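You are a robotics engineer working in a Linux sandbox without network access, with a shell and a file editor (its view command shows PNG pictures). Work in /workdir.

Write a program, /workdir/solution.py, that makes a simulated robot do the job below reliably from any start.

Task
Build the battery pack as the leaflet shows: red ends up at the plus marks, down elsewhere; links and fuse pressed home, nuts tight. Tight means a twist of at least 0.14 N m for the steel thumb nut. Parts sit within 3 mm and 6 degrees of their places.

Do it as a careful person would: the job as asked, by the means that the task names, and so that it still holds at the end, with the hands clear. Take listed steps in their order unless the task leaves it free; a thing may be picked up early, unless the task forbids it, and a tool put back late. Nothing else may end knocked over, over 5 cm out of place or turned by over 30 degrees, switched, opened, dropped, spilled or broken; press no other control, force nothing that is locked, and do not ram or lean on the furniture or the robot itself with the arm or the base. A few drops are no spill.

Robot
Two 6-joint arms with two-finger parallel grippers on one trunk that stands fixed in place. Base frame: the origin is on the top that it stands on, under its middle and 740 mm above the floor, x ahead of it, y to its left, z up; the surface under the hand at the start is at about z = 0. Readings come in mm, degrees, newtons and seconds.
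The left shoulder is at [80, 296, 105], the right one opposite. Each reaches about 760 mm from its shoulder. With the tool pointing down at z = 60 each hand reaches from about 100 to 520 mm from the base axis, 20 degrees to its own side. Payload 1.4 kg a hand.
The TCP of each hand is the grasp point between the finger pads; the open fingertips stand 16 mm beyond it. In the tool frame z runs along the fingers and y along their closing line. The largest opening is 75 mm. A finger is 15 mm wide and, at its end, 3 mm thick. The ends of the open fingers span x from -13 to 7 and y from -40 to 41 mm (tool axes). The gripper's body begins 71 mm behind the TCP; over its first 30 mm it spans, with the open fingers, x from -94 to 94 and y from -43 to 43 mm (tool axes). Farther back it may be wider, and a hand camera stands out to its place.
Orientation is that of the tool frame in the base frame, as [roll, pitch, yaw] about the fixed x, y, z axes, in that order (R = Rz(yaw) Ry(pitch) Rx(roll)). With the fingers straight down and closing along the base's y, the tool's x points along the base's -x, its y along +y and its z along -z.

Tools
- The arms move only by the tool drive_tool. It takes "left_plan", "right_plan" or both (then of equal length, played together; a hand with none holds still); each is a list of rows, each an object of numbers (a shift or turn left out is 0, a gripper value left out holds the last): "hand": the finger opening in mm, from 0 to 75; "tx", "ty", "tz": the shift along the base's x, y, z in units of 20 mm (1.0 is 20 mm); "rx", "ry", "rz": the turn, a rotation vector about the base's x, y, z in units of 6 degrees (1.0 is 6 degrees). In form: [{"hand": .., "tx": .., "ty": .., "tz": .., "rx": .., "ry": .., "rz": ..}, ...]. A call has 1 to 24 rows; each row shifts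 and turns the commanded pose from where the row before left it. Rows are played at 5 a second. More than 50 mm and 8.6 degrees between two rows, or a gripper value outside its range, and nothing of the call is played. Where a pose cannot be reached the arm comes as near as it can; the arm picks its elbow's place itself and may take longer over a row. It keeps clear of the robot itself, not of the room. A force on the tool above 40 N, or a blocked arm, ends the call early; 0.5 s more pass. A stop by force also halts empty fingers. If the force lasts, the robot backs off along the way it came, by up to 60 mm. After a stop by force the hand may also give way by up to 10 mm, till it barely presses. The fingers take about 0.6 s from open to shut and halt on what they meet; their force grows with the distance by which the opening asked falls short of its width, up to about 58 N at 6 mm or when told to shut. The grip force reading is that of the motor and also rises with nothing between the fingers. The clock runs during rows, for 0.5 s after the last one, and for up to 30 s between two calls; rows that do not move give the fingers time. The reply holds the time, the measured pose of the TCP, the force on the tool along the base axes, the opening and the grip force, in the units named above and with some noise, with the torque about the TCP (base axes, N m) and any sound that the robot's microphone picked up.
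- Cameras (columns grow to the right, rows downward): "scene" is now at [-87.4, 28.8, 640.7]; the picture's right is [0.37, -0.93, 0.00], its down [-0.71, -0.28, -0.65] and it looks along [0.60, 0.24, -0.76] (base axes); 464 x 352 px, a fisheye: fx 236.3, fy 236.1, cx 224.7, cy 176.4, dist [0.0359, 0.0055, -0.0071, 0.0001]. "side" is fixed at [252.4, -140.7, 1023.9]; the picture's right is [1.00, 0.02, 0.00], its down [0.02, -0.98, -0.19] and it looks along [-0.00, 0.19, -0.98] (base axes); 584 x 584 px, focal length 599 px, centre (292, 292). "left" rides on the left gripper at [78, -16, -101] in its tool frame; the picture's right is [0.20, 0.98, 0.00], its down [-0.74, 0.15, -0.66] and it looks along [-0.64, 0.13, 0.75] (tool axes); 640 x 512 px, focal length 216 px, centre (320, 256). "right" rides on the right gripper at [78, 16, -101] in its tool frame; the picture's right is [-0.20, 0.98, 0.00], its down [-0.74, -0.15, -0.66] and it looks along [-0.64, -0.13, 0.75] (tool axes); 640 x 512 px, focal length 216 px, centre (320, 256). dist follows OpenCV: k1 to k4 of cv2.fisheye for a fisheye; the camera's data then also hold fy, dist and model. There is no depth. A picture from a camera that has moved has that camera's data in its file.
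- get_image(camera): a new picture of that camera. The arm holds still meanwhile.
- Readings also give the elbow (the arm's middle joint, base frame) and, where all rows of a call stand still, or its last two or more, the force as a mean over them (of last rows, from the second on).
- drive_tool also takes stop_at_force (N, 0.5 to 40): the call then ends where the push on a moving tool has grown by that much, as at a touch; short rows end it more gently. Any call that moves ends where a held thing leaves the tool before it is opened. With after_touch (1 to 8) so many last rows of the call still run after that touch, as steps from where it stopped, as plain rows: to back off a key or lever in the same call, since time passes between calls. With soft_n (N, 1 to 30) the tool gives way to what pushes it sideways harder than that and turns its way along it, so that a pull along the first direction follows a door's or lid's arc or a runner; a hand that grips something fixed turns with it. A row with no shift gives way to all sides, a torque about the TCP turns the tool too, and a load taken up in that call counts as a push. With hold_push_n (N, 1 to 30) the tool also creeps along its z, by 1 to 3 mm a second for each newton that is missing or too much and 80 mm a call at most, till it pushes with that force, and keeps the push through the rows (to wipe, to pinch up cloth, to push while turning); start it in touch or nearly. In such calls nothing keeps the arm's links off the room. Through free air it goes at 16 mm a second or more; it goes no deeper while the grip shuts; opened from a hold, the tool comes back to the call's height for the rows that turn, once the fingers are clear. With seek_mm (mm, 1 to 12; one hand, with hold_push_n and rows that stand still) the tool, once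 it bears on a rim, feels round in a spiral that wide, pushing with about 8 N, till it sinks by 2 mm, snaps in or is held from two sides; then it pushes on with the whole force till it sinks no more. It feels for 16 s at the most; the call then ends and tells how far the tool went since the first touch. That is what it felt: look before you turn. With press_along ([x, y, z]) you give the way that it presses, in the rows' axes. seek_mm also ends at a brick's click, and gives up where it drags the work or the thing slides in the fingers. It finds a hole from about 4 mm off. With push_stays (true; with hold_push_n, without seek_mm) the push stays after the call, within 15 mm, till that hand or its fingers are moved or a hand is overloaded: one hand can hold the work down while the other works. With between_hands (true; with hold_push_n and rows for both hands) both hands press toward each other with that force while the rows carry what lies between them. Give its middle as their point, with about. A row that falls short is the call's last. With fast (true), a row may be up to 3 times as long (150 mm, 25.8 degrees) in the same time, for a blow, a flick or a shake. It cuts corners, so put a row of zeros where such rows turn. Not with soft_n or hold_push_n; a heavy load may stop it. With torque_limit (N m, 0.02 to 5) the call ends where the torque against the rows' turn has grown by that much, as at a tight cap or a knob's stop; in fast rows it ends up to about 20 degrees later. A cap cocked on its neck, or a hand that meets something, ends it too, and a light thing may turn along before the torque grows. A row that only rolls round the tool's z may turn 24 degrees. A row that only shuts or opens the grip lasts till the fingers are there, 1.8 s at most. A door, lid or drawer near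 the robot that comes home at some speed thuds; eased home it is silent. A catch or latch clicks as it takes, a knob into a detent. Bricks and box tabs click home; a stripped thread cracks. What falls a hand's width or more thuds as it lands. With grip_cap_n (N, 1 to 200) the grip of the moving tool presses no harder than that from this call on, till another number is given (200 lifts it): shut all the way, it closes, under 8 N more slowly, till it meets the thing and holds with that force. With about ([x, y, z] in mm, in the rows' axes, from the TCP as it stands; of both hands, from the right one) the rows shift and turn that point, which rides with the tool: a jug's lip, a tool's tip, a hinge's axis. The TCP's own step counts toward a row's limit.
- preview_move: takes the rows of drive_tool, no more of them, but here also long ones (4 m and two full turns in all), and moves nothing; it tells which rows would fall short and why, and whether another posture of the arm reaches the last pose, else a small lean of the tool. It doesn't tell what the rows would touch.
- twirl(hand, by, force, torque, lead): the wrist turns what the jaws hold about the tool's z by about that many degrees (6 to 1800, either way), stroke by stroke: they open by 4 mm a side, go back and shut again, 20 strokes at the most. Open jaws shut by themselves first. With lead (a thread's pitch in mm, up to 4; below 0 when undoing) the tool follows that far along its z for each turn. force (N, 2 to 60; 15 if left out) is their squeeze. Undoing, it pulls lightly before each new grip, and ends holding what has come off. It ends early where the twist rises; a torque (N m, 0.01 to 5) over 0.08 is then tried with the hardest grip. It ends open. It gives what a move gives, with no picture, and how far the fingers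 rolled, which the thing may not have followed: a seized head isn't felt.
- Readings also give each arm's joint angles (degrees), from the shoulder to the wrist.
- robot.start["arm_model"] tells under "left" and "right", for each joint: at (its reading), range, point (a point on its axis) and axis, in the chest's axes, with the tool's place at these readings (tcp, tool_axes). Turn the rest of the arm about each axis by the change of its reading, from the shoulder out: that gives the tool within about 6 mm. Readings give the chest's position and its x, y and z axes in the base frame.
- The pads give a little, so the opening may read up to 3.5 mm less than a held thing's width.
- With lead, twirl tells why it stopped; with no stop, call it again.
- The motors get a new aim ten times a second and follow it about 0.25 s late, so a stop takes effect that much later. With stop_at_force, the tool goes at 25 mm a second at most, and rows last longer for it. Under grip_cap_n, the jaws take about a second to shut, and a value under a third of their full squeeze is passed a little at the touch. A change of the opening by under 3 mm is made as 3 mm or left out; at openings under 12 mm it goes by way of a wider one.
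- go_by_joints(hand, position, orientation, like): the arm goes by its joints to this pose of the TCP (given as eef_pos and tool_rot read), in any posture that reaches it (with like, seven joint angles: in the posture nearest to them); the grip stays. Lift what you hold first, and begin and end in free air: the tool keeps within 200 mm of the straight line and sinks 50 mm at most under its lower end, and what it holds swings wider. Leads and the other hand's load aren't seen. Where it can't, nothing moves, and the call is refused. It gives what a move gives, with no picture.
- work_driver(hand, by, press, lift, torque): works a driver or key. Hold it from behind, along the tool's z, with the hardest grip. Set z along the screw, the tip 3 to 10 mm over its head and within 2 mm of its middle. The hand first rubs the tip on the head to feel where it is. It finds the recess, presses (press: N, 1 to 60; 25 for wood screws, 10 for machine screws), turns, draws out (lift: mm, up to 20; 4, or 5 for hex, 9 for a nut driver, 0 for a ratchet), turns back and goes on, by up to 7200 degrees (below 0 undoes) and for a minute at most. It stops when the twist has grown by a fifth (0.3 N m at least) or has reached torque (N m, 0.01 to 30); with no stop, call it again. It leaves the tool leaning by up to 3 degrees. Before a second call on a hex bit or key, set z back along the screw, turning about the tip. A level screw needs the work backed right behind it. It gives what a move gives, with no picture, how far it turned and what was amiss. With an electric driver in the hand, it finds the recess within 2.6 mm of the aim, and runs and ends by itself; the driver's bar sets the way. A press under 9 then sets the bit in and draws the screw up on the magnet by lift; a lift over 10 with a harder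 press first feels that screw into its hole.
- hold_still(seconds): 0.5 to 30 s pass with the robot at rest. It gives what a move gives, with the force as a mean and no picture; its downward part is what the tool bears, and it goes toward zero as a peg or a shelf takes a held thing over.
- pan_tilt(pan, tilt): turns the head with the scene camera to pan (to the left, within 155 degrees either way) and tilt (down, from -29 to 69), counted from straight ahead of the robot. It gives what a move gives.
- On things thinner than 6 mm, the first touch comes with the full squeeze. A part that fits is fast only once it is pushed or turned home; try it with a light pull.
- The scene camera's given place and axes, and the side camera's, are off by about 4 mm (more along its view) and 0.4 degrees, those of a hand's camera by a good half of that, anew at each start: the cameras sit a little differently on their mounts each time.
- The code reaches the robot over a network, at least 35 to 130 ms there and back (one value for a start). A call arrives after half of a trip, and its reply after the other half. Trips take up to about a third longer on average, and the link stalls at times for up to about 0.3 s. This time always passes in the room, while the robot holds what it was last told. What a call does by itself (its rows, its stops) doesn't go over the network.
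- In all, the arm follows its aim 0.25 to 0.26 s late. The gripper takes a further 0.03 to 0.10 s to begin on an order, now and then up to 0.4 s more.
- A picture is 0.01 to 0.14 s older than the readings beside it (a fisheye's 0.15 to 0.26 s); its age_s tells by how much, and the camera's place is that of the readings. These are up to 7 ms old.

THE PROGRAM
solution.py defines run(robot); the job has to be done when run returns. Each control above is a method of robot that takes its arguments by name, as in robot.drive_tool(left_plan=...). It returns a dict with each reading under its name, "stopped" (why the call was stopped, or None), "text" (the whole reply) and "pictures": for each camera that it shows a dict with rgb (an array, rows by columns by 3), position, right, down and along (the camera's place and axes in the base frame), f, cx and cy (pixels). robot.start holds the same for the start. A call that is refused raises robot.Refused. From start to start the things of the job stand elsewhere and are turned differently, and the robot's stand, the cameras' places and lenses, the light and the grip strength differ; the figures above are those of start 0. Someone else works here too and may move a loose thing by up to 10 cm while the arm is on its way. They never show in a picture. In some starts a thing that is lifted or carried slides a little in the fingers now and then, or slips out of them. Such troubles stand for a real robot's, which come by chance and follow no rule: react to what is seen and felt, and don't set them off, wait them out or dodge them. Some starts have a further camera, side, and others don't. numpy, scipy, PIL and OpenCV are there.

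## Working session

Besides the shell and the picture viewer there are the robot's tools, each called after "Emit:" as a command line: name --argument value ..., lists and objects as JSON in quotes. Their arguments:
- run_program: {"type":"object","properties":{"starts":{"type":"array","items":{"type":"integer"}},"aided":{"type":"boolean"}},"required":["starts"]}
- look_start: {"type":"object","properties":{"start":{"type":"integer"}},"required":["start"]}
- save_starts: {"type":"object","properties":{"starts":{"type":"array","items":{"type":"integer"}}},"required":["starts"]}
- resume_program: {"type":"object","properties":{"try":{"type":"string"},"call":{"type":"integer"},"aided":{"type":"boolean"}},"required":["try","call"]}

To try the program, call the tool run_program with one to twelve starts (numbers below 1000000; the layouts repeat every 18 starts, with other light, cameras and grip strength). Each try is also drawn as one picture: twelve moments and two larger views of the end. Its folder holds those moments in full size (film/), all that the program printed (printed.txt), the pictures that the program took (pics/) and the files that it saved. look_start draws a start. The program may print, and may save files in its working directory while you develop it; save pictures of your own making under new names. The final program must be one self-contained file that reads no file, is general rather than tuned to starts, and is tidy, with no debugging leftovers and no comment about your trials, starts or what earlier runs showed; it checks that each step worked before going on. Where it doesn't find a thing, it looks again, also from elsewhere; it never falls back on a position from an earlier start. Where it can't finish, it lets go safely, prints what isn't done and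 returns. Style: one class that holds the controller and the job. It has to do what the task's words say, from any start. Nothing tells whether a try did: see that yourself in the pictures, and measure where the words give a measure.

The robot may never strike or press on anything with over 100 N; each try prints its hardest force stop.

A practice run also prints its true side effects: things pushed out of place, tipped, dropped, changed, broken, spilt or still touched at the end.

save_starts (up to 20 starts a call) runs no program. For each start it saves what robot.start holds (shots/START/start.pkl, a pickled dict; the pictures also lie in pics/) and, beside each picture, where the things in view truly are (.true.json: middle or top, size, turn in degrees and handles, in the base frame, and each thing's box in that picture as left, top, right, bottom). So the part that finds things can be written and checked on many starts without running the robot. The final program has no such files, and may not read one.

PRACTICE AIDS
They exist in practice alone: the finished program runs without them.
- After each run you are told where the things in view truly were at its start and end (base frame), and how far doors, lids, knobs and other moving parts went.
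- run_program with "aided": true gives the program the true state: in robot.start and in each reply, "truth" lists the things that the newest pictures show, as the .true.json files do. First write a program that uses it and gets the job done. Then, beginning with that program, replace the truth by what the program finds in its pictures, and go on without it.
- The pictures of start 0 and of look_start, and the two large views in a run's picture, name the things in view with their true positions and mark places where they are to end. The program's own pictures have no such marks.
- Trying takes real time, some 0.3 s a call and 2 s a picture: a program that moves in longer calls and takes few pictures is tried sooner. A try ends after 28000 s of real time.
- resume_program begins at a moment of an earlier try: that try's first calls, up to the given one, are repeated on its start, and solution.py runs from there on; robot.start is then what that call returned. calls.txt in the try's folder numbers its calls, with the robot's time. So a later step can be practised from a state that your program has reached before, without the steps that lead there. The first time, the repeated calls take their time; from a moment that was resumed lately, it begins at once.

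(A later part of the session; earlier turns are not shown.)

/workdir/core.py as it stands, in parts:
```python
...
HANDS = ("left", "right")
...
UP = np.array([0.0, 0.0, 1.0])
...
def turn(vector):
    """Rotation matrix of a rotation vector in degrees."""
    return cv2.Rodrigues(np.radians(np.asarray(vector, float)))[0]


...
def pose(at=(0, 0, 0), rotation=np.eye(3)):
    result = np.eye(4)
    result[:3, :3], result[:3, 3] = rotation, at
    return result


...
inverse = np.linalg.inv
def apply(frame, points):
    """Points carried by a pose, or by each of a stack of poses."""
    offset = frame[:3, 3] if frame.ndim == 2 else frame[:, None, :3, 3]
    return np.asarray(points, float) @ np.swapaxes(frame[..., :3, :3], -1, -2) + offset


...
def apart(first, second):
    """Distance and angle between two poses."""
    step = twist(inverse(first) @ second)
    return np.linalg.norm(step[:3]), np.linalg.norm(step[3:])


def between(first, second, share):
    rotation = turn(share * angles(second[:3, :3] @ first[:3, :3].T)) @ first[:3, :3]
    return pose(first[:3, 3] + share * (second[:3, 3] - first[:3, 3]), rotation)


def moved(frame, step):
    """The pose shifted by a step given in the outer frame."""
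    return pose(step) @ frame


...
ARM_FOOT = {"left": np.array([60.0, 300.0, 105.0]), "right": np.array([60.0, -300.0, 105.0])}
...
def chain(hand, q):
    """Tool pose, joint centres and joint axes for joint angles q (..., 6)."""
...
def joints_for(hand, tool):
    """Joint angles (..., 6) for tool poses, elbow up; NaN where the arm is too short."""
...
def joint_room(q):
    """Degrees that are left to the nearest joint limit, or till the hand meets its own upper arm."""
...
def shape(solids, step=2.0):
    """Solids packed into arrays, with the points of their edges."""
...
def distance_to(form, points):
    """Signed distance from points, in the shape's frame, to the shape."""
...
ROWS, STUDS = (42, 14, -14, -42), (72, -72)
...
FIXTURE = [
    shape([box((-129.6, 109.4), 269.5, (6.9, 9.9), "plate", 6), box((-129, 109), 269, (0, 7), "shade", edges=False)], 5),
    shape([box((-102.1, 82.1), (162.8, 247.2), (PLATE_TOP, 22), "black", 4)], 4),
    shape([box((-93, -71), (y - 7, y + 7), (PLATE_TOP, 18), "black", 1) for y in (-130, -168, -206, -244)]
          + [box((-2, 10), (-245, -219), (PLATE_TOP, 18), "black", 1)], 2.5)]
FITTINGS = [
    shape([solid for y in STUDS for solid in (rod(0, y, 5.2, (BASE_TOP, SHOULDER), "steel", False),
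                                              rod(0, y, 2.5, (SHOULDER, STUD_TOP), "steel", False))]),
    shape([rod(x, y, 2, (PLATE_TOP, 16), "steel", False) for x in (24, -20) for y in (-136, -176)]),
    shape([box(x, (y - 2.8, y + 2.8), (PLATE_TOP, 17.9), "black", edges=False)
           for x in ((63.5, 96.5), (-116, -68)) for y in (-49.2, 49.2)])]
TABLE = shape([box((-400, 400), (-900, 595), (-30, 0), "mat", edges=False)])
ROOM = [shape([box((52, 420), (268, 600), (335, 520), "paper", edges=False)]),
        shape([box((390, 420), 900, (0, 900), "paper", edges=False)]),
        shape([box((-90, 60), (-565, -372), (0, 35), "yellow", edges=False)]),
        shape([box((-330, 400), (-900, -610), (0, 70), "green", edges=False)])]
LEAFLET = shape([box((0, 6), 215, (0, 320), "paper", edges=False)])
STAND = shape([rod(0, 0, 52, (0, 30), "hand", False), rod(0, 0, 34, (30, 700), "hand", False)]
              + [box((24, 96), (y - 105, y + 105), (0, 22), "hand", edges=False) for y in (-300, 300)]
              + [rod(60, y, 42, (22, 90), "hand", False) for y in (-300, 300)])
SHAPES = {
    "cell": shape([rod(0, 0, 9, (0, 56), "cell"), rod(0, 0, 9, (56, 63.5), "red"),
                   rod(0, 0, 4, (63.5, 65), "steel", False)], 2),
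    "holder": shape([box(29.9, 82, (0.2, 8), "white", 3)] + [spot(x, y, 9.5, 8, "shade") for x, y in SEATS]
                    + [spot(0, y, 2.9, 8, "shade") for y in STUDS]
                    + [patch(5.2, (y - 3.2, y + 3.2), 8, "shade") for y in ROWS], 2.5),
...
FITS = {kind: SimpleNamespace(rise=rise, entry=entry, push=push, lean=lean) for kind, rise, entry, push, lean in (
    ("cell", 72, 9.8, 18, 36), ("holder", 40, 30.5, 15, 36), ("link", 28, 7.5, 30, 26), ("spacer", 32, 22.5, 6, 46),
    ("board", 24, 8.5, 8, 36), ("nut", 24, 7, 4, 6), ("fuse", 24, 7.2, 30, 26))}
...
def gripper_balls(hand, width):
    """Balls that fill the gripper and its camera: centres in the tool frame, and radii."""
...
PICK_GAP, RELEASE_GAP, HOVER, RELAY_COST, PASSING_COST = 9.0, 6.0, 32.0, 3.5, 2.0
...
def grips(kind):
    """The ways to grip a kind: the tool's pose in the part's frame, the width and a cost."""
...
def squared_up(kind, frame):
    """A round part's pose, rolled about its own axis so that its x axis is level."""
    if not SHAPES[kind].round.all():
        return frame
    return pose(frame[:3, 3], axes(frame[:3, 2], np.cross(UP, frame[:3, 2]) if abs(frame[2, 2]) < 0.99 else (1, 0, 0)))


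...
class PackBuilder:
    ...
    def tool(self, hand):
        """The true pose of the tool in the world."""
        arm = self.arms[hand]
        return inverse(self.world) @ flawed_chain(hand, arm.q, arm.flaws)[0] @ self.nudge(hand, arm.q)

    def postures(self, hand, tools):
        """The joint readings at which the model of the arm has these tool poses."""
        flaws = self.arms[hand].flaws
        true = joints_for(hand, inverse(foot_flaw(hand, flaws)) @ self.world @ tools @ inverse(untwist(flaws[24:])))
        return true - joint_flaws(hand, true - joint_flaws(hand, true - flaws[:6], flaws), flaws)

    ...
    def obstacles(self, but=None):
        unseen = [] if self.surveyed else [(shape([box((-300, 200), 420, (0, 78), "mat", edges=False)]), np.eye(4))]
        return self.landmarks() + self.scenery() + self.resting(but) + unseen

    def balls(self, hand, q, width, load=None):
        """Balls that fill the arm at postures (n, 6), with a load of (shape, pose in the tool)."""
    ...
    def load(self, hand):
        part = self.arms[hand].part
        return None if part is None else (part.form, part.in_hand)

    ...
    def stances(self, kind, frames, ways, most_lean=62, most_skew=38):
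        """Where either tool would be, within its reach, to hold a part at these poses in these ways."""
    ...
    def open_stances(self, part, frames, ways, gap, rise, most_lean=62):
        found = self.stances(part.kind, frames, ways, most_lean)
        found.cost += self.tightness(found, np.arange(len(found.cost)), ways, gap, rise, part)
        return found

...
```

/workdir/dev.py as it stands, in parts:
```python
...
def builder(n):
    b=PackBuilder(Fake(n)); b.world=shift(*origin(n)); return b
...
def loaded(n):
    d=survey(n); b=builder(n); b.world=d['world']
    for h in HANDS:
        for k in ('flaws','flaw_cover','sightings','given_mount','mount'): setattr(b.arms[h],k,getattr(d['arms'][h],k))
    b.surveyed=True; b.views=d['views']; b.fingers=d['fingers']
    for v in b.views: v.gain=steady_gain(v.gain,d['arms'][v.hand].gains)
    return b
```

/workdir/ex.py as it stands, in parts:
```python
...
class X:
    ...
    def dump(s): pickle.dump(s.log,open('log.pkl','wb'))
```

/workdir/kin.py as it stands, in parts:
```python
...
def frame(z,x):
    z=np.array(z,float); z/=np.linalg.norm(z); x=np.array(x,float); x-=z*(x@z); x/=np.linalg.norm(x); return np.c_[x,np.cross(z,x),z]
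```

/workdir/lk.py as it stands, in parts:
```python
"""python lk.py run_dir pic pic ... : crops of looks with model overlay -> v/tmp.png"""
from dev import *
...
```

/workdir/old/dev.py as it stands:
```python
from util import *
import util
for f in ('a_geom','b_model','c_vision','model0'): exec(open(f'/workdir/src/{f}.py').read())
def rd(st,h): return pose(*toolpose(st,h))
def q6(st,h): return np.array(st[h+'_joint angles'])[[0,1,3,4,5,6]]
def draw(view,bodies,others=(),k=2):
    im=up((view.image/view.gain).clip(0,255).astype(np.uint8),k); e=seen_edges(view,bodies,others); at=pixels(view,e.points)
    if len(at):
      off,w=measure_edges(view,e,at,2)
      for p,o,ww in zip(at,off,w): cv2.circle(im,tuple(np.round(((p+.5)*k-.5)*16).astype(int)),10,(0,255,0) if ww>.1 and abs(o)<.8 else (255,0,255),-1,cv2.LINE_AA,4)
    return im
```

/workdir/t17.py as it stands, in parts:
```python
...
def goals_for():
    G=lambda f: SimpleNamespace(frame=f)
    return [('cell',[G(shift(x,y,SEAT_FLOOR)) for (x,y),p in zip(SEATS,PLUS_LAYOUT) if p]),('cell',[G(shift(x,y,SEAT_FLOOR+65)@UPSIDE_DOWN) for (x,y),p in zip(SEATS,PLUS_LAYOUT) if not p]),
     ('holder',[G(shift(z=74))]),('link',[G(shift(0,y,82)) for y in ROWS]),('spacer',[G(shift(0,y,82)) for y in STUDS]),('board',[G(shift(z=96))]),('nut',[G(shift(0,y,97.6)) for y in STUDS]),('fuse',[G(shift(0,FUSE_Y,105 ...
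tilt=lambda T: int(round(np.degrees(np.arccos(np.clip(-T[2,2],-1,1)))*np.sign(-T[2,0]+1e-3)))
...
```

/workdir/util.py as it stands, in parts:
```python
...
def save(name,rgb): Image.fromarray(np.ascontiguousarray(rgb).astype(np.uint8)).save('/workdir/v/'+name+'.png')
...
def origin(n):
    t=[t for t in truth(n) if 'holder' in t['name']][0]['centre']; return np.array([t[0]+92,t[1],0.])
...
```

```bash
cd /workdir && cat > t28.py <<'EOF'
"""why no plan: python t28.py n kind"""
from dev import *
import sys
exec(open('t17.py').read().split("V=os.environ")[0].split("import sys")[1])
def state(n,kind):
    b=loaded(n); b.views=b.fingers=None; b.parts,b.leaflet=pickle.load(open(f'v/parts{n}.pkl','rb'))
    for p in b.parts: p.regrips=0; p.form=SHAPES[p.kind]
    for k,goals in goals_for():
        if k==kind: return b,goals
        for g,p in zip(goals,[p for p in b.parts if p.kind==k and p.place is None]): p.frame=g.frame; p.place=g
def show(st,sel,name):
    s=name
    for h in (0,1):
        a=sel&(st.hand==h); f=a&np.isfinite(st.cost)
        s+='  %s %d/%d %s'%('LR'[h],f.sum(),a.sum(),sorted({tilt(T) for T in st.tool[f]}) or 'reach:%s'%sorted({tilt(T) for T in st.tool[a]}))
    print(s)
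if __name__=='__main__':
  for a in sys.argv[1:]:
    n,kind=a.split(':'); n=int(n); b,goals=state(n,kind); ways=grips(kind); print('==',n,kind,b.world[:2,3].round(),'leaflet',b.leaflet[:2,3])
    parts=[p for p in b.parts if p.kind==kind]
    for p in parts:
        st=b.open_stances(p,squared_up(kind,p.frame)[None],ways,PICK_GAP,HOVER); show(st,st.place==0,' pick %s up%s'%(p.frame[:3,3].round(),p.frame[2,:3].round(1)))
    st=b.open_stances(parts[0],np.array([g.frame for g in goals]),ways,RELEASE_GAP,FITS[kind].rise,62)
    for k,g in enumerate(goals): show(st,st.place==k,' fit %s'%g.frame[:3,3])
EOF
python t28.py 1:link 3:link 8:link 2:nut 3:nut 4:nut 6:nut 8:nut 17:nut 3:board 6:board 8:spacer 7:fuse 2>&1 | cut -c1-230
```

```text
== 1 link [298.  -7.] leaflet [171. -60.]
 pick [-141. -137.   13.] up[0.3 0.9 0.2]  L 9/28 [-12, -11, 11, 12, 17, 19, 21, 34]  R 17/28 [-25, -19, -16, -11, 12, 16, 19, 28, 38, 42, 47]
 pick [  41. -290.   12.] up[0.2 1.  0. ]  L 0/0 reach:[]  R 22/29 [-27, -23, -22, -17, -16, -13, -7, -3, 3, 7, 13, 17, 23, 24, 33]
 pick [ -19. -314.    6.] up[-0.  1. -0.]  L 1/1 [45]  R 19/28 [-20, -10, 0, 10, 20, 30, 35, 40, 45]
 pick [-150. -249.   12.] up[-0.2  1.  -0. ]  L 0/2 reach:[26, 49]  R 0/10 reach:[-37, -35, -32, -30, -27, 14, 22, 24, 34]
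 fit [ 0. 42. 82.]  L 20/22 [-50, -45, -40, 0, 10, 20, 30, 35, 40, 45, 50, 55, 60]  R 21/23 [-50, -45, -40, -35, -30, -20, 10, 20, 30, 35, 40, 45, 50, 55, 60]
 fit [ 0. 14. 82.]  L 22/22 [-50, -45, -40, -35, -30, 0, 10, 20, 30, 35, 40, 45, 50, 55, 60]  R 20/23 [-50, -45, -40, -35, -30, 10, 20, 30, 35, 40, 45, 50, 55, 60]
 fit [  0. -14.  82.]  L 21/23 [-50, -45, -40, -35, -30, -20, 10, 20, 30, 35, 40, 45, 50, 55, 60]  R 21/23 [-50, -45, -40, -35, -30, 0, 10, 20, 30, 35, 40, 45, 50, 55, 60]
 fit [  0. -42.  82.]  L 21/22 [-50, -45, -40, -35, -30, -20, 10, 20, 30, 35, 40, 45, 50, 55, 60]  R 17/23 [0, 10, 20, 30, 35, 40, 45, 50, 55, 60]
== 3 link [ 342. -153.] leaflet [177. -30.]
 pick [ -58. -140.   16.] up[ 0.  1. -0.]  L 1/1 [45]  R 2/31 [45]
 pick [  -7. -281.    6.] up[0. 1. 0.]  L 0/0 reach:[]  R 0/26 reach:[-35, -30, -20, -10, 0, 10, 20, 30, 35, 40, 45]
 pick [-127. -375.    4.] up[0. 1. 0.]  L 0/0 reach:[]  R 0/27 reach:[-31, -29, -21, -19, -11, -9, -1, 1, 9, 10, 11, 19, 20, 21, 30, 35, 40, 44, 45]
 pick [-197. -174.    6.] up[-0.  1.  0.]  L 0/1 reach:[45]  R 3/11 [-20, 0, 10]
 fit [ 0. 42. 82.]  L 10/18 [35, 40, 45, 50, 55, 60]  R 17/25 [-20, -10, 10, 20, 30, 35, 40, 45, 50, 55, 60]
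 fit [ 0. 14. 82.]  L 9/17 [40, 45, 50, 55, 60]  R 20/27 [-35, -30, -20, -10, 0, 10, 20, 30, 35, 40, 45, 50, 55, 60]
 fit [  0. -14.  82.]  L 7/14 [45, 50, 55, 60]  R 23/28 [-45, -40, -35, -30, -20, -10, 0, 10, 20, 30, 35, 40, 45, 50, 55, 60]
 fit [  0. -42.  82.]  L 5/10 [-45, 45, 50, 55, 60]  R 23/30 [-45, -40, -35, -30, -20, -10, 0, 10, 20, 30, 35, 40, 45, 50, 55, 60]
== 8 link [337. 139.] leaflet [179. -40.]
 pick [ -50. -186.   16.] up[-0.  1. -0.]  L 16/35 [0, 10, 20, 30, 35, 40, 45, 50]  R 12/30 [0, 10, 20, 30, 35, 40, 45, 50]
 pick [-209. -203.    6.] up[0. 1. 0.]  L 21/31 [-20, -10, 0, 10, 20, 30, 35, 40, 45]  R 16/28 [-30, -20, -10, 0, 10, 20, 30, 45]
 pick [-169. -287.    6.] up[-0.  1.  0.]  L 9/15 [10, 20, 30, 35, 40]  R 13/20 [-20, -10, 0, 10, 20, 40]
 pick [ -32. -284.    6.] up[-0.  1.  0.]  L 0/11 reach:[10, 20, 30, 35, 40, 45]  R 0/27 reach:[-35, -30, -20, -10, 0, 10, 20, 30, 35, 40, 45]
 fit [ 0. 42. 82.]  L 24/28 [-45, -40, -35, -30, -20, -10, 0, 10, 20, 30, 35, 40, 45, 50, 55, 60]  R 10/12 [-50, -45, -40, -35, 45, 50, 55, 60]
 fit [ 0. 14. 82.]  L 23/27 [-45, -40, -35, -30, -20, -10, 0, 10, 20, 30, 35, 40, 45, 50, 55, 60]  R 13/16 [-50, -45, -40, -35, -30, 45, 50, 55, 60]
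 fit [  0. -14.  82.]  L 20/27 [-35, -30, -20, -10, 0, 10, 20, 30, 35, 40, 45, 50, 55, 60]  R 16/19 [-50, -45, -40, -35, -30, -20, 35, 40, 45, 50, 55, 60]
 fit [  0. -42.  82.]  L 17/25 [-20, -10, 10, 20, 30, 35, 40, 45, 50, 55, 60]  R 16/19 [-45, -40, -35, -30, 20, 30, 35, 40, 45, 50, 55, 60]
== 2 nut [295. -56.] leaflet [169. -60.]
 pick [  37. -200.   10.] up[-0.  0.  1.]  L 3/21 [40, 45]  R 101/166 [-40, -35, -30, -20, -10, 0, 10, 20, 35, 40, 45, 50]
 pick [ 114. -144.   10.] up[0. 1. 0.]  L 0/5 reach:[-31, -25, 31, 36, 42]  R 0/23 reach:[-31, -18, -10, 0, 10, 15, 18, 20, 25, 30, 31, 36, 40, 42, 45]
 fit [ 0.  72.  97.6]  L 123/168 [-55, -50, -45, -40, -35, -30, -20, -10, 0, 10, 20, 35, 40, 45, 50, 55, 60]  R 83/159 [-55, -50, -45, -40, -35, -30, -20, -10, 10, 20, 35, 40, 45, 50, 55, 60]
 fit [  0.  -72.   97.6]  L 59/92 [-55, -50, -45, -40, -35, -30, -20, 20, 35, 40, 45, 50, 55, 60]  R 140/185 [-55, -50, -45, -40, -35, -30, -20, -10, 0, 10, 20, 35, 40, 45, 50, 55, 60]
== 3 nut [ 342. -153.] leaflet [177. -30.]
 pick [  59. -168.   10.] up[-0.  0.  1.]  L 0/0 reach:[]  R 88/154 [-40, -35, -30, -20, -10, 0, 10, 20, 35, 40, 45, 50]
 pick [ 127. -186.    0.] up[-0.  0.  1.]  L 0/0 reach:[]  R 16/124 [20, 35, 40, 45]
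 fit [ 0.  72.  97.6]  L 73/89 [-55, -50, -45, -40, -35, -30, 20, 35, 40, 45, 50, 55, 60]  R 86/169 [-55, -50, -45, -40, -35, -30, -20, -10, 10, 20, 35, 40, 45, 50, 55, 60]
 fit [  0.  -72.   97.6]  L 15/31 [45, 50, 55, 60]  R 110/192 [-55, -50, -45, -40, -35, -30, -20, -10, 0, 10, 20, 35, 40, 45, 50, 55, 60]
== 4 nut [348.  -8.] leaflet [165.  30.]
 pick [  69. -212.   10.] up[-0.  0.  1.]  L 4/15 [40, 45, 50]  R 104/148 [-40, -35, -30, -20, -10, 0, 10, 20, 35, 40, 45, 50]
 pick [ 116. -174.   10.] up[0. 1. 0.]  L 0/2 reach:[36, 42]  R 0/20 reach:[-31, -18, 0, 10, 15, 18, 20, 25, 30, 31, 36, 40, 42, 45]
 fit [ 0.  72.  97.6]  L 131/167 [-55, -50, -45, -40, -35, -30, -20, -10, 0, 10, 20, 35, 40, 45, 50, 55, 60]  R 69/91 [-55, -50, -45, -40, -35, -30, -20, 20, 35, 40, 45, 50, 55, 60]
 fit [  0.  -72.   97.6]  L 66/86 [-55, -50, -45, -40, -35, -30, -20, 20, 35, 40, 45, 50, 55, 60]  R 146/168 [-55, -50, -45, -40, -35, -30, -20, -10, 0, 10, 20, 35, 40, 45, 50, 55, 60]
== 6 nut [346. -63.] leaflet [177. -30.]
 pick [  39. -123.   10.] up[-0.  0.  1.]  L 0/31 reach:[-35, -30, 35, 40, 45, 50]  R 44/151 [-30, -20, -10, 0, 10, 20, 35, 40, 45, 50]
 pick [128.  64.   0.] up[-0.  0.  1.]  L 8/69 [20, 35, 40, 45]  R 4/61 [20, 35, 40]
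 fit [ 0.  72.  97.6]  L 117/141 [-55, -50, -45, -40, -35, -30, -20, -10, 10, 20, 35, 40, 45, 50, 55, 60]  R 81/133 [-55, -50, -45, -40, -35, -30, -20, -10, 20, 35, 40, 45, 50, 55, 60]
 fit [  0.  -72.   97.6]  L 53/71 [-55, -50, -45, -40, -35, -30, 35, 40, 45, 50, 55, 60]  R 133/177 [-55, -50, -45, -40, -35, -30, -20, -10, 0, 10, 20, 35, 40, 45, 50, 55, 60]
== 8 nut [337. 139.] leaflet [179. -40.]
 pick [ 80. 106.  10.] up[-0. -0.  1.]  L 54/148 [-30, -20, -10, 0, 10, 20, 35, 40, 45]  R 0/8 reach:[45, 50]
 pick [128. -37.   0.] up[-0. -0.  1.]  L 2/108 [40]  R 4/30 [35, 40, 45]
 fit [ 0.  72.  97.6]  L 119/191 [-55, -50, -45, -40, -35, -30, -20, -10, 0, 10, 20, 35, 40, 45, 50, 55, 60]  R 24/43 [-55, -50, 40, 45, 50, 55, 60]
 fit [  0.  -72.   97.6]  L 88/168 [-55, -50, -45, -40, -35, -30, -20, -10, 10, 20, 35, 40, 45, 50, 55, 60]  R 79/91 [-55, -50, -45, -40, -35, -30, -20, 20, 35, 40, 45, 50, 55, 60]
== 17 nut [345.  42.] leaflet [179.  70.]
 pick [  26. -135.   10.] up[-0. -0.  1.]  L 10/91 [-30, -20, -10, 20, 35, 40, 45, 50]  R 58/146 [-30, -20, -10, 0, 10, 20, 35, 40, 45, 50]
 pick [  13. -175.   10.] up[-0. -0.  1.]  L 27/59 [-30, 20, 35, 40, 45, 50]  R 63/152 [-30, -20, -10, 0, 10, 20, 35, 40, 45, 50]
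 fit [ 0.  72.  97.6]  L 134/173 [-55, -50, -45, -40, -35, -30, -20, -10, 0, 10, 20, 35, 40, 45, 50, 55, 60]  R 48/82 [-55, -50, -45, 35, 40, 45, 50, 55, 60]
 fit [  0.  -72.   97.6]  L 74/122 [-55, -50, -45, -40, -35, -30, -20, -10, 20, 35, 40, 45, 50, 55, 60]  R 101/149 [-55, -50, -45, -40, -35, -30, -20, -10, 10, 20, 35, 40, 45, 50, 55, 60]
== 3 board [ 342. -153.] leaflet [177. -30.]
 pick [113.  43.  10.] up[-0.5  0.   0.9]  L 0/0 reach:[]  R 0/7 reach:[-1, 4, 9, 14, 19, 24, 29]
 fit [ 0.  0. 96.]  L 9/18 [35, 40, 45, 50, 55, 60]  R 23/28 [-40, -35, -30, -20, -10, 10, 20, 30, 35, 40, 45, 50, 55, 60]
== 6 board [346. -63.] leaflet [177. -30.]
 pick [119. -78.   8.] up[-0.3 -0.   0.9]  L 0/1 reach:[41]  R 0/16 reach:[-38, -34, -27, 1, 11, 16, 21, 26, 31, 34, 36, 38, 41, 43, 47, 52]
 fit [ 0.  0. 96.]  L 16/16 [20, 30, 35, 40, 45, 50, 55, 60]  R 21/23 [-40, -35, -30, 10, 20, 30, 35, 40, 45, 50, 55, 60]
== 8 spacer [337. 139.] leaflet [179. -40.]
 pick [  42. -210.   10.] up[-0.  0.  1.]  L 45/146 [-30, -20, -10, 20, 40, 45]  R 163/239 [-40, -35, -30, -20, -10, 0, 10, 20, 40, 45, 50]
 pick [ 113. -226.    6.] up[ 0.  1. -0.]  L 0/18 reach:[18, 25, 30, 31, 36, 40, 42, 45]  R 2/35 [20]
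 fit [ 0. 72. 82.]  L 227/342 [-50, -45, -40, -35, -30, -20, -10, 0, 10, 20, 40, 45, 50, 55, 60]  R 41/78 [-50, 40, 45, 50, 55, 60]
 fit [  0. -72.  82.]  L 141/304 [-50, -45, -40, -35, -30, -20, -10, 10, 20, 40, 45, 50, 55, 60]  R 134/198 [-50, -45, -40, -35, -30, -20, 20, 40, 45, 50, 55, 60]
== 7 fuse [ 293. -107.] leaflet [183. -10.]
 pick [-137. -156.    8.] up[-0.6  0.8  0.1]  L 0/2 reach:[39]  R 0/5 reach:[28, 38, 41]
 fit [  0.  -38.  105.6]  L 6/7 [35, 40, 45, 50, 55, 60]  R 18/22 [-40, -35, -30, -20, -10, 0, 10, 20, 35, 40, 45, 50, 55, 60]
```

```bash
cd /workdir && cat > t29.py <<'EOF'
from dev import *
s=load(0); print([j['range'] for j in s['arm_model']['right']['joints']] if 'joints' in s['arm_model']['right'] else s['arm_model']['right'])
seen=set()
for n in range(18):
    o=np.array(origin(n))
    if tuple(o) in seen: continue
    seen.add(tuple(o))
    for y in STUDS:
        line='%2d %s stud %3d'%(n,o[:2],y)
        for h in HANDS:
            rolls=np.arange(-180,180,5.)
            for z in (118,128):
                T=np.array([pose((o[0],o[1]+y,z),turn((0,0,r))@turn((0,180,0))) for r in rolls]); q=joints_for(h,T)
                ok=np.abs(q[:,5])<116
                j4=q[ok,3]; 
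                line+=' | %s z%d J4 %3.0f..%3.0f n<88:%3d'%(h[0],z,np.nanmin(j4),np.nanmax(j4),5*(j4<88).sum()) if np.isfinite(j4).any() else ' | -'
        print(line)
EOF
python t29.py 2>&1 | cut -c1-250
```

```text
{'at': [0.19, 24.83, 0.0, 72.81, 82.18, 89.69, 0.53], 'range': [[-148.0, 173.0], [-88.0, 118.0], [0.0, 0.0], [2.0, 175.0], [-88.0, 88.0], [2.0, 178.0], [-118.0, 118.0]], 'point': [[60.0, -300.0, -40.9], [80.0, -299.9, 0.0], [80.0, -299.9, 0.0], [190.
 0 [345.  40.] stud  72 | l z118 J4  75.. 80 n<88:245 | l z128 J4  77.. 82 n<88:245 | - | -
 0 [345.  40.] stud -72 | l z118 J4  84..104 n<88: 55 | l z128 J4  87..106 n<88: 20 | r z118 J4  78.. 88 n<88:240 | r z128 J4  81.. 91 n<88:150
 1 [295. -10.] stud  72 | l z118 J4  75.. 79 n<88:245 | l z128 J4  77.. 81 n<88:245 | r z118 J4  83..104 n<88: 70 | r z128 J4  86..103 n<88: 30
 1 [295. -10.] stud -72 | l z118 J4  86..101 n<88: 20 | l z128 J4  89..104 n<88:  0 | r z118 J4  74.. 78 n<88:250 | r z128 J4  77.. 80 n<88:250
 2 [295. -60.] stud  72 | l z118 J4  77.. 84 n<88:245 | l z128 J4  79.. 86 n<88:245 | r z118 J4  78.. 88 n<88:240 | r z128 J4  81.. 90 n<88:155
 2 [295. -60.] stud -72 | - | - | r z118 J4  74.. 76 n<88:245 | r z128 J4  76.. 78 n<88:245
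 3 [ 345. -160.] stud  72 | l z118 J4  97..104 n<88:  0 | l z128 J4 103..103 n<88:  0 | r z118 J4  76.. 81 n<88:245 | r z128 J4  78.. 84 n<88:245
 3 [ 345. -160.] stud -72 | - | - | r z118 J4  74.. 76 n<88:250 | r z128 J4  76.. 78 n<88:250
 4 [345. -10.] stud  72 | l z118 J4  77.. 84 n<88:245 | l z128 J4  79.. 86 n<88:245 | r z118 J4  89..103 n<88:  0 | r z128 J4  92..102 n<88:  0
 4 [345. -10.] stud -72 | l z118 J4  95..102 n<88:  0 | l z128 J4  99..103 n<88:  0 | r z118 J4  76.. 82 n<88:240 | r z128 J4  78.. 84 n<88:240
 5 [295.  90.] stud  72 | l z118 J4  74.. 75 n<88:245 | l z128 J4  76.. 77 n<88:245 | - | -
 5 [295.  90.] stud -72 | l z118 J4  76.. 83 n<88:245 | l z128 J4  79.. 86 n<88:245 | r z118 J4  79.. 89 n<88:205 | r z128 J4  81.. 92 n<88:140
 6 [345. -60.] stud  72 | l z118 J4  80.. 91 n<88:150 | l z128 J4  82.. 95 n<88:110 | r z118 J4  82..100 n<88: 90 | r z128 J4  85..105 n<88: 60
 6 [345. -60.] stud -72 | - | - | r z118 J4  75.. 79 n<88:245 | r z128 J4  77.. 81 n<88:245
 7 [ 295. -110.] stud  72 | l z118 J4  81.. 94 n<88:130 | l z128 J4  83.. 98 n<88: 90 | r z118 J4  75.. 81 n<88:245 | r z128 J4  78.. 83 n<88:245
 7 [ 295. -110.] stud -72 | - | - | r z118 J4  74.. 74 n<88:250 | r z128 J4  76.. 77 n<88:250
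 8 [345. 140.] stud  72 | l z118 J4  74.. 76 n<88:250 | l z128 J4  76.. 78 n<88:250 | - | -
 8 [345. 140.] stud -72 | l z118 J4  76.. 83 n<88:245 | l z128 J4  79.. 86 n<88:245 | r z118 J4  91..104 n<88:  0 | r z128 J4  94..103 n<88:  0
```

```bash
cd /workdir && cat > t30.py <<'EOF'
"""what blocks the picks: python t30.py n:kind:index"""
from t28 import *
def name(b,form):
    for k,f in list(SHAPES.items())+[('table',TABLE),('leaflet',LEAFLET),('stand',STAND),('base',b.base)]+[('fix%d'%i,f) for i,f in enumerate(FIXTURE)]+[('fit%d'%i,f) for i,f in enumerate(FITTINGS)]+[('room%d'%i,f) for i,f in enumerate(ROOM)]:
        if f is form: return k
def why(b,p,hand,T,width,gap=PICK_GAP,rise=HOVER):
    q=np.array([b.postures(hand,moved(T,h*UP)) for h in (0,rise)]); s='room %s'%joint_room(q).round()
    if np.isnan(q).any(): return s
    c,r=b.balls(hand,q,width+gap); r=r+3*(r>12); n=len(gripper_balls(hand,round(width+gap))[1]); out=[]
    for form,frame in b.obstacles(p):
        d=np.array([distance_to(form,apply(inverse(frame),x))-r for x in c]); lv,k=np.unravel_index(d.argmin(),d.shape)
        if d.min()<0.5: out.append('%s %.0f %s%s'%(name(b,form),d.min(),'arm%d'%(k-n+2) if k>=n else gripper_balls(hand,round(width+gap))[0][k].round().astype(int),'^'*lv))
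    return s+' q%s '%q[0].round().astype(int)+'; '.join(out)
if __name__=='__main__':
  for a in sys.argv[1:]:
    n,kind,i=a.split(':'); b,goals=state(int(n),kind); ways=grips(kind); p=[p for p in b.parts if p.kind==kind][int(i)]
    print('==',a,p.frame[:3,3].round(),'x',p.frame[:3,0].round(1),'z',p.frame[:3,2].round(1))
    st=b.stances(kind,squared_up(kind,p.frame)[None],ways)
    for k in np.argsort(st.cost)[:int(os.environ.get('N',9))]:
        print('  ',HANDS[st.hand[k]][0],'tilt',tilt(st.tool[k]),'w%.0f'%ways[st.way[k]].width,why(b,p,HANDS[st.hand[k]],st.tool[k],ways[st.way[k]].width))
EOF
python t30.py 1:link:3 3:link:1 3:link:2 8:link:3 7:fuse:0 2>&1 | cut -c1-200
```

```text
== 1:link:3 [-150. -249.   12.] x [-1.  -0.1 -0.2] z [-0.  1. -0.]
   l tilt 26 w48 room [24.  8.] q[ 86  59  38  57 101  -5] table 0 [  5 -30  14]; stand -23 [-62 -39 -50]
   r tilt 24 w10 room [ 4. -4.] q[ 48 -60 158  67 106  45] stand -15 [ -8 -29 -82]
   r tilt 22 w48 room [ 3. -1.] q[ 32 -65 159  67  80 -59] table 0 [ 5 30 14]; stand -18 [ -8  29 -82]
   r tilt 34 w10 room [ 4. -3.] q[ 74 -64 160  75 120  71] stand -23 [ -8 -29 -82]
   r tilt 14 w10 room [ 0. -4.] q[ 33 -48 156  63  97  32] stand -3 [ -8 -29 -82]
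   r tilt -30 w48 room [ 5. -0.] q[-53 -25 159  65  65  29] stand -26 [ -8 -29 -82]
   r tilt -27 w10 room [0. 1.] q[ 14   7 131  69  86  13] 
   r tilt -32 w10 room [1. 2.] q[ 13  13 129  72  85  13] nut -3 [-90  10 -57]
   r tilt 34 w10 room [-0. -3.] q[ 46 -63 159  61 112  41] stand -0 [  86    5 -112]
== 3:link:1 [  -7. -281.    6.] x [-1.   0.1  0. ] z [0.1 1.  0. ]
   r tilt 0 w48 room [27. 21.] q[-32  21 104  60  88  59] fix0 -2 [  5 -30   9]
   r tilt 10 w48 room [32. 25.] q[-27  17 109  55  98  64] fix0 -2 [  5 -30   9]
   r tilt -10 w48 room [22. 16.] q[-36  27  99  65  80  55] fix0 -3 [  5 -30  14]
   r tilt 0 w48 room [9. 9.] q[ -18   15  113   58   88 -107] fix0 -4 [-8 30  9]
   r tilt 20 w48 room [35. 28.] q[-22  14 113  52 107  68] fix0 -1 [  5 -31   6]
   r tilt -10 w48 room [15. 14.] q[ -12   15  116   54   98 -101] fix0 -3 [-8 30  9]
   r tilt -20 w48 room [16. 10.] q[-40  33  94  71  72  50] fix0 -3 [  5 -30  12]; room2 -1 [-90  44 -57]
   r tilt -20 w48 room [20. 19.] q[ -7  16 118  50 108 -96] fix0 -4 [-10  31   6]
   r tilt 0 w10 room [24. 17.] q[-22  29  92  63  88 -21] fix0 -5 [ 5 11 14]
== 3:link:2 [-127. -375.    4.] x [-0.8  0.6  0. ] z [0.6 0.8 0. ]
   r tilt -1 w48 room [30. 22.] q[-61  15 114  57  87  67] table -1 [-3 30 14]
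   r tilt 9 w48 room [32. 24.] q[-55  11 117  55  97  72] table -1 [ 5 30 14]; room2 -2 [  2  33 -18]
   r tilt 1 w48 room [19. 19.] q[-45  11 119  57  87 -97] table -1 [  5 -30  14]; room2 -8 [-20 -33 -18]
   r tilt -11 w48 room [26. 19.] q[-66  19 111  61  78  62] table -1 [-3 30 14]
   r tilt -9 w48 room [25. 25.] q[-39  12 120  55  97 -91] table -1 [ -3 -30  14]; room2 -9 [-13 -33 -18]
   r tilt 19 w48 room [33. 25.] q[-49  10 119  54 107  78] table -1 [ 5 30 14]; room2 -4 [  2  33 -18]
   r tilt 11 w48 room [13. 13.] q[ -51   12  116   60   77 -103] table -1 [  5 -30  14]; room2 -8 [-24 -32 -12]
   r tilt -19 w48 room [31. 26.] q[-33  14 121  54 107 -85] table -1 [ -3 -30  14]; room2 -11 [-13 -33 -18]
   r tilt -21 w48 room [22. 16.] q[-70  25 108  65  70  56] table -1 [-3 30 14]
== 8:link:3 [ -32. -284.    6.] x [-1.   0.2 -0. ] z [0.2 1.  0. ]
   r tilt 0 w48 room [33. 26.] q[ 36  18 109  54  88 -39] fix0 -4 [-8 30  9]
   r tilt 10 w48 room [39. 33.] q[ 33  11 116  46  81 -43] fix0 -2 [-6 30 12]
   r tilt -10 w48 room [24. 18.] q[ 40  25 101  63  95 -36] fix0 -3 [-8 30  9]
   r tilt 20 w48 room [39. 38.] q[ 28   5 123  39  73 -46] fix0 -3 [-6 30 12]
   l tilt 20 w48 room [21. 13.] q[ 57  54  49  66  75 -46] fix0 -2 [  5 -30   9]
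   l tilt 10 w48 room [-99. -99.]
   r tilt 0 w10 room [33. 26.] q[ 28  16 111  54  89  42] fix0 -4 [-1 11 14]
   r tilt 0 w10 room [31. 24.] q[ 24  21 104  56  89  38] fix0 -1 [ 5 11  9]
   r tilt -20 w48 room [16.  9.] q[ 42  33  93  71 100 -32] fix0 -4 [-10  31   6]
== 7:fuse:0 [-137. -156.    8.] x [-0.8  0.2 -0.6] z [0.2 1.  0.1]
   r tilt 28 w18 room [ 2. -0.] q[ 25 -65 160  61 101  35] stand -16 [ -8 -29 -82]
   r tilt 28 w18 room [ 2. -0.] q[ 25 -65 160  61 101  35] stand -16 [ -8 -29 -82]
   r tilt 38 w18 room [5. 1.] q[ 51 -73 162  67 120  57] stand -29 [ -8 -29 -82]
   r tilt 38 w18 room [5. 1.] q[ 51 -73 162  67 120  57] stand -29 [ -8 -29 -82]
   l tilt 39 w19 room [19. 19.] q[ 91  61  42  53 121 -27] table -2 [  5 -16  14]; stand -38 [-90 -42 -57]
   l tilt 39 w19 room [19.  9.] q[ 91  65  35  56 121 -27] table -2 [  5 -16  14]; stand -40 [-54 -29 -82]
   r tilt 41 w19 room [ -2. -11.] q[ 98 -58 165  71 130  16] table -3 [ 5 16 14]; stand -28 [ -8  29 -82]
```

```bash
cd /workdir && cat tails/pushx.py | head -60; cat > t31.py <<'EOF'
from dev import *
import re,collections
D=pickle.load(open('runs/022_start0/prev.pkl','rb'))
c=collections.Counter(re.sub(r'-?\d+(\.\d+)?','#',d[4])[:420] for d in D)
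for t,k in c.most_common(8): print(k,t.replace('\n',' / '))
EOF
python t31.py
```

```text
import sys; sys.path.insert(0,'/workdir')
from devlog import *
@logged
def run(robot):
    b=PackBuilder(robot); h='right'; a=b.arms[h]; b.find_fixture()
    # self-collision map
    rng=np.random.default_rng(0); out=[]
    for hand in HANDS:
        n=40000; T=np.tile(np.eye(4),(n,1,1)); T[:,:3,:3]=Rotation.from_quat(rng.normal(size=(n,4))).as_matrix(); T[:,:3,3]=rng.uniform((-80,-260,12),(260,260,130),(n,3))+ARM_FOOT[hand]*(1,1,0)
        T=T[T[:,2,2]<-.55]; q=joints_for(hand,T); ok=np.nan_to_num(np.minimum(q-JOINT_LOW,JOINT_HIGH-q).min(-1),nan=-9)>2; T,q=T[ok],q[ok]
        c,r=gripper_balls(hand,40); g=clearance(apply(T,c),r,[(STAND,np.eye(4))],90.); k=np.flatnonzero((g>-5)&(g<70))[:450]
        for t,qq in zip(T[k],q[k]):
            A=b.arms[hand].read; s=np.r_[(t[:3,3]-A[:3,3])/20,angles(t[:3,:3]@A[:3,:3].T)/6]; w=float(rng.choice([22,57]))
            r=robot._r.preview_move(**{hand+'_plan':[dict(zip(("tx","ty","tz","rx","ry","rz"),s.tolist()),hand=w)]}); out.append((hand,t,qq,w,r['text']))
    pickle.dump(out,open('prev.pkl','wb'))
    def show(s): print(s,a.read[:3,3],b.reply[h+'_ft_force'],'%.1f'%b.reply['time'])
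    def still(): b.note(robot.hold_still(seconds=0.5)); show('  still')
    b.set_width(h,0); b.drive(h,[{'tz':-1.}]*4+[{'tz':-.6}]); show('down')
    for f,n in ((8,12),(21,8),(30,8),(30,8),(1,4)):
        b.drive(h,[{}]*n,hold_push_n=f,press_along=[0,0,-1]); show('push %d'%f); p=robot.get_image(camera=h)['pictures'][h]; print('  pic',(camera_frame(p)@inverse(a.given_mount))[:3,3]); still()
    b.drive(h,[{'tz':.5}]); show('up10')
    b.drive(h,[{}]*10,hold_push_n=30,press_along=[0,0,-1]); show('push30'); b.drive(h,[{'tz':.5}]); show('up10'); b.drive(h,[{'tz':.5}]); show('up10')
    b.drive(h,[{}]*10,hold_push_n=30,press_along=[0,0,-1]); show('push30'); b.drive(h,[{}]*3,soft_n=1); show('soft'); b.drive(h,[{'tz':.5}]); show('up10')
512 every row is in reach
100 left hand would fall short: row # (row #: the arm would meet the robot's body; short by # mm and # degrees; no clear posture reaches the last pose from here; it does with the tool turned by [#, #, #] degrees about the base axes)
95 right hand would fall short: row # (row #: the arm would meet the robot's body; short by # mm and # degrees; no clear posture reaches the last pose from here; it does with the tool turned by [#, #, #] degrees about the base axes)
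56 left hand would fall short: row # (row #: the arm would meet the robot's body; short by # mm and # degrees; no clear posture reaches the last pose from here)
48 right hand would fall short: row # (row #: the arm would meet the robot's body; short by # mm and # degrees; no clear posture reaches the last pose from here)
25 left hand would fall short: row # (row #: the arm would meet the robot's body; short by # mm and # degrees; another posture of the arm reaches the last pose)
21 right hand would fall short: row # (row #: the arm would meet the robot's body; short by # mm and # degrees; another posture of the arm reaches the last pose)
17 left hand would fall short: row # (row #: joint # at its end (# is at the shoulder); short by # mm and # degrees; another posture of the arm reaches the last pose)
```

```bash
cd /workdir && N=7 python t30.py 2:nut:1 4:nut:1 3:board:0 6:board:0 8:spacer:1 2>&1 | cut -c1-170
```

```text
== 2:nut:1 [ 114. -144.   10.] x [-0.1  1.   0. ] z [1.  0.1 0. ]
   r tilt 10 w19 room [35. 28.] q[14 28 93 52 92 10] leaflet -31 arm16
   r tilt 0 w19 room [20. 14.] q[14 38 79 67 90  9] leaflet -44 arm15
   r tilt 20 w19 room [49. 42.] q[ 15  19 106  38  94  10] leaflet -1 [-90 -42 -57]
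   r tilt -10 w19 room [ 5. -2.] q[13 49 62 82 89  8] leaflet -41 arm18
   r tilt 18 w19 room [38. 32.] q[ 8 27 97 49 76  6] table -2 [  5 -16  14]; leaflet -36 arm16
   r tilt 15 w19 room [24. 17.] q[ 8 36 82 63 75  3] table -2 [  5 -16  14]; leaflet -47 arm15^
   r tilt 18 w19 room [29. 23.] q[ 21  32  88  58 107  14] table -2 [ 5 16 14]; leaflet -29 arm16; board -7 [  86   27 -112]
== 4:nut:1 [ 116. -174.   10.] x [0. 1. 0.] z [ 1. -0.  0.]
   r tilt 10 w19 room [36. 29.] q[15 35 82 51 92 16] leaflet -39 arm16
   r tilt 20 w19 room [51. 44.] q[16 26 96 36 95 17] leaflet -7 [-90   0 -57]
   r tilt 0 w19 room [20. 13.] q[14 45 65 67 89 16] leaflet -44 arm15^
   r tilt 18 w19 room [42. 36.] q[ 9 32 88 45 76 13] table -2 [  5 -16  14]; leaflet -22 [-78  29 -82]
   r tilt 15 w19 room [26. 19.] q[ 9 42 72 61 74 10] table -2 [  5 -16  14]; leaflet -25 [-78  29 -82]^
   r tilt 40 w19 room [45. 49.] q[ 20  11 123   5 103  17] fix0 0 [  4 -17   2]
   r tilt 18 w19 room [27. 21.] q[ 21  40  74  60 107  21] table -2 [ 5 16 14]; leaflet -41 arm16
== 3:board:0 [113.  43.  10.] x [ 0.9  0.  -0.5] z [0.5 0.  0.9]
   r tilt 9 w29 room [16.  9.] q[22 48 58 71 91 19] leaflet -22 arm16
   r tilt 14 w29 room [25. 18.] q[23 42 68 62 93 19] fit0 -9 [  86   27 -112]; leaflet -3 arm16; spacer -1 [  86   27 -112]
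   r tilt 4 w29 room [ 6. -3.] q[21 55 45 81 89 18] leaflet -40 arm16
   r tilt 19 w29 room [34. 27.] q[23 37 77 53 95 19] fit0 -20 [  86   27 -112]; link -8 [  86    5 -112]; spacer -12 [  86   27 -112]
   r tilt 24 w29 room [42. 35.] q[24 33 85 45 97 19] fit0 -18 [  86   27 -112]; holder -9 [  86    5 -112]; cell -7 [  86    5 -112]; cell -2 [  86    5 -112]; link -19 [
   r tilt 29 w29 room [50. 43.] q[ 25  29  92  37 100  19] fit0 -12 [  86   27 -112]; holder -21 [  86    5 -112]; cell -20 [  86    5 -112]; cell -1 [  86    5 -112]; ce
   r tilt -1 w29 room [ -8. -99.]
== 6:board:0 [119. -78.   8.] x [ 0.9 -0.1 -0.3] z [ 0.3 -0.   0.9]
   r tilt 11 w29 room [26. 19.] q[20 41 70 61 93 24] leaflet -18 arm16
   r tilt 16 w29 room [34. 27.] q[21 36 78 53 95 24] fit0 -10 [  86    5 -112]; leaflet 0 arm16; link -2 [  86   27 -112]; spacer -5 [  86    5 -112]
   r tilt 1 w29 room [ 8. -1.] q[19 53 49 79 89 23] leaflet -42 arm16^
   r tilt 21 w29 room [41. 35.] q[22 32 86 46 98 24] fit0 -17 [  86    5 -112]; holder -3 [  86   27 -112]; cell -1 [  86   27 -112]; cell 0 [  86   27 -112]; link -13 [ 
   r tilt 26 w29 room [49. 42.] q[ 23  28  93  38 100  24] fit0 -16 [  86    5 -112]; holder -14 [  86   27 -112]; cell -7 [  86   27 -112]; cell -12 [  86   27 -112]; li
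   r tilt 31 w29 room [57. 50.] q[ 24  24 100  30 102  24] fit0 -13 [  86    5 -112]; holder -26 [  86   27 -112]; cell -5 [  86   27 -112]; cell -3 [  86   27 -112]; cel
   r tilt 36 w29 room [61. 58.] q[ 25  21 106  23 105  24] fit0 -11 [  86    5 -112]; holder -16 [  86    5 -112]; cell -1 [  60   13 -120]; cell -4 [  86   27 -112]; cel
== 8:spacer:1 [ 113. -226.    6.] x [-0.  1.  0.] z [ 1.  0. -0.]
   r tilt 10 w11 room [25. 18.] q[26 45 64 62 93 26] leaflet -12 arm16
   r tilt 10 w11 room [24. 17.] q[26 46 63 63 93 26] leaflet -16 arm16
   r tilt 20 w11 room [42. 35.] q[28 36 82 45 97 27] 
   r tilt 20 w11 room [41. 35.] q[28 36 80 46 97 27] 
   r tilt 0 w11 room [ 5. -5.] q[25 59 40 82 89 25] fix0 0 [ 5 12  9]; leaflet -40 arm16
   r tilt 0 w11 room [  4. -99.]
   r tilt 18 w11 room [37. 30.] q[21 39 76 50 78 24] table -1 [  5 -12  14]; leaflet -16 arm16
```

```bash
cd /workdir && cat > t31.py <<'EOF'
from dev import *
import re,collections
D=pickle.load(open('runs/022_start0/prev.pkl','rb'))
D=[d for d in D if 'every row' in d[4] or ("robot's body" in d[4] and 'no clear posture' in d[4]) or 'another posture' in d[4]]
y=np.array(['no clear' in d[4] for d in D]); alt=np.array(['another posture' in d[4] for d in D])
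short=np.array([float((re.findall(r'short by (\d+)',d[4]) or [0])[0]) for d in D])
F=[]
for h,T,q,w,t in D:
    c,r=gripper_balls(h,round(w)); P=apply(T,c); f=[]
    for s in STAND.solids: f.append((distance_to(shape([s]),P)-r).min())
    _,C,L=chain(h,q); u=C[2]-C[1]; sh=np.clip((P-C[1])@u/264**2,0,1); du=np.linalg.norm(P-C[1]-sh[:,None]*u,axis=1)-r
    F.append([min(f[:2]),min(f[2:4]),min(f[4:]),du.min(),sh[du.argmin()],(np.linalg.norm(P-ARM_FOOT[h],axis=1)-r).min(),(P[:,2]-r).min()])
F=np.array(F); pickle.dump((D,y,F),open('v/self.pkl','wb'))
import matplotlib
EOF
python t31.py 2>&1 | tail -1; cat > t32.py <<'EOF'
from dev import *
D,y,F=pickle.load(open('v/self.pkl','rb')); alt=np.array(['another posture' in d[4] for d in D])
im=np.full((560,1120,3),255,np.uint8)
for k,(a,b) in enumerate(((np.minimum(F[:,1],F[:,2]),F[:,3]),(F[:,1],F[:,2]))):
    for v in range(0,140,20):
        cv2.line(im,(k*560+60+4*v,0),(k*560+60+4*v,560),(200,200,200)); cv2.line(im,(k*560,520-4*v),(k*560+560,520-4*v),(200,200,200)); cv2.putText(im,str(v),(k*560+60+4*v,550),0,.4,(0,0,0)); cv2.putText(im,str(v),(k*560,520-4*v),0,.4,(0,0,0))
    for u,v,l,al,f in zip(a,b,y,alt,F):
        if f[0]>50 and (k==0 or f[3]>75): cv2.circle(im,(int(k*560+60+4*min(u,120)),int(520-4*min(v,128))),2,(255,0,0) if l else (0,0,255) if al else (0,160,0),-1)
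from PIL import Image; Image.fromarray(im).save('v/tmp.png')
print(sorted(F[y&(F[:,0]<50),0].round()),sorted(F[~y&(F[:,0]<50),0].round()))
EOF
python t32.py | sed 's/np.float64//g;s/[()]//g'
```

```text
ModuleNotFoundError: No module named 'matplotlib'
[-8.0, -4.0, -3.0, -3.0, -2.0, -2.0, -1.0, -1.0, 1.0, 1.0, 8.0, 10.0, 13.0, 18.0, 18.0, 21.0, 23.0, 26.0, 26.0, 35.0, 36.0, 37.0, 42.0, 42.0, 43.0, 45.0, 46.0] [-4.0, -4.0, -3.0, -3.0, -2.0, -2.0, -2.0, -1.0, 0.0, -0.0, 1.0, 2.0, 2.0, 2.0, 2.0, 3.0, 3.0, 3.0, 5.0, 7.0, 8.0, 8.0, 10.0, 11.0, 11.0, 12.0, 13.0, 13.0, 13.0, 13.0, 14.0, 14.0, 14.0, 15.0, 15.0, 16.0, 17.0, 17.0, 17.0, 19.0, 19.0, 19.0, 20.0, 20.0, 20.0, 22.0, 22.0, 22.0, 22.0, 23.0, 24.0, 25.0, 26.0, 26.0, 26.0, 28.0, 29.0, 30.0, 30.0, 30.0, 30.0, 31.0, 31.0, 31.0, 32.0, 32.0, 33.0, 33.0, 33.0, 33.0, 33.0, 34.0, 35.0, 35.0, 35.0, 35.0, 36.0, 36.0, 36.0, 36.0, 37.0, 37.0, 37.0, 38.0, 38.0, 38.0, 39.0, 39.0, 40.0, 41.0, 42.0, 42.0, 43.0, 44.0, 44.0, 44.0, 46.0, 46.0, 47.0, 48.0, 48.0, 49.0, 49.0, 50.0, 50.0]
```

View /workdir/v/tmp.png

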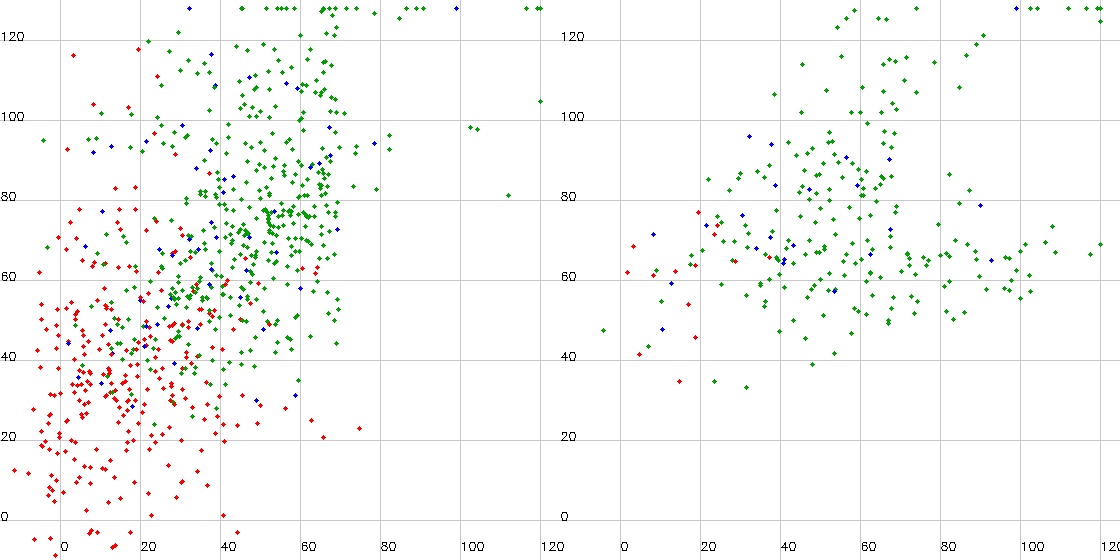

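```bash
cd /workdir && cat > t33.py <<'EOF'
from dev import *
import re
D,y,F=pickle.load(open('v/self.pkl','rb')); b=builder(0); B=[]
for (h,T,q,w,t),l in zip(D,y):
    m=re.findall(r"body; short by (\d+) mm and (\d+) degrees",t)
    if m:
        A=b.arms[h].read; d,a=apart(A,T); s,sa=map(float,m[0]); P=between(A,T,1-s/d); qq=joints_for(h,P)
        B.append((h,P,qq,w,s/d,sa/a,s,sa,d,a))
print(np.array([x[4:] for x in B[:14]]).round(2).tolist())
print([ (t[t.find('short by'):]) for h,T,q,w,t in D[:40] if 'short by' in t][:5])
EOF
python t33.py
```

```text
[]
['short by 42.0 mm and 11.0 degrees; no clear posture reaches the last pose from here)', 'short by 7.0 mm and 2.0 degrees; no clear posture reaches the last pose from here)', 'short by 141.0 mm and 21.0 degrees; no clear posture reaches the last pose from here; it does with the tool turned by [-25.0, 16.0, 4.0] degrees about the base axes)', 'short by 59.0 mm and 23.0 degrees; no clear posture reaches the last pose from here; it does with the tool turned by [-11.0, -6.0, -7.0] degrees about the base axes)', 'short by 22.0 mm and 5.0 degrees; no clear posture reaches the last pose from here; it does with the tool turned by [-11.0, 7.0, -8.0] degrees about the base axes)']
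```

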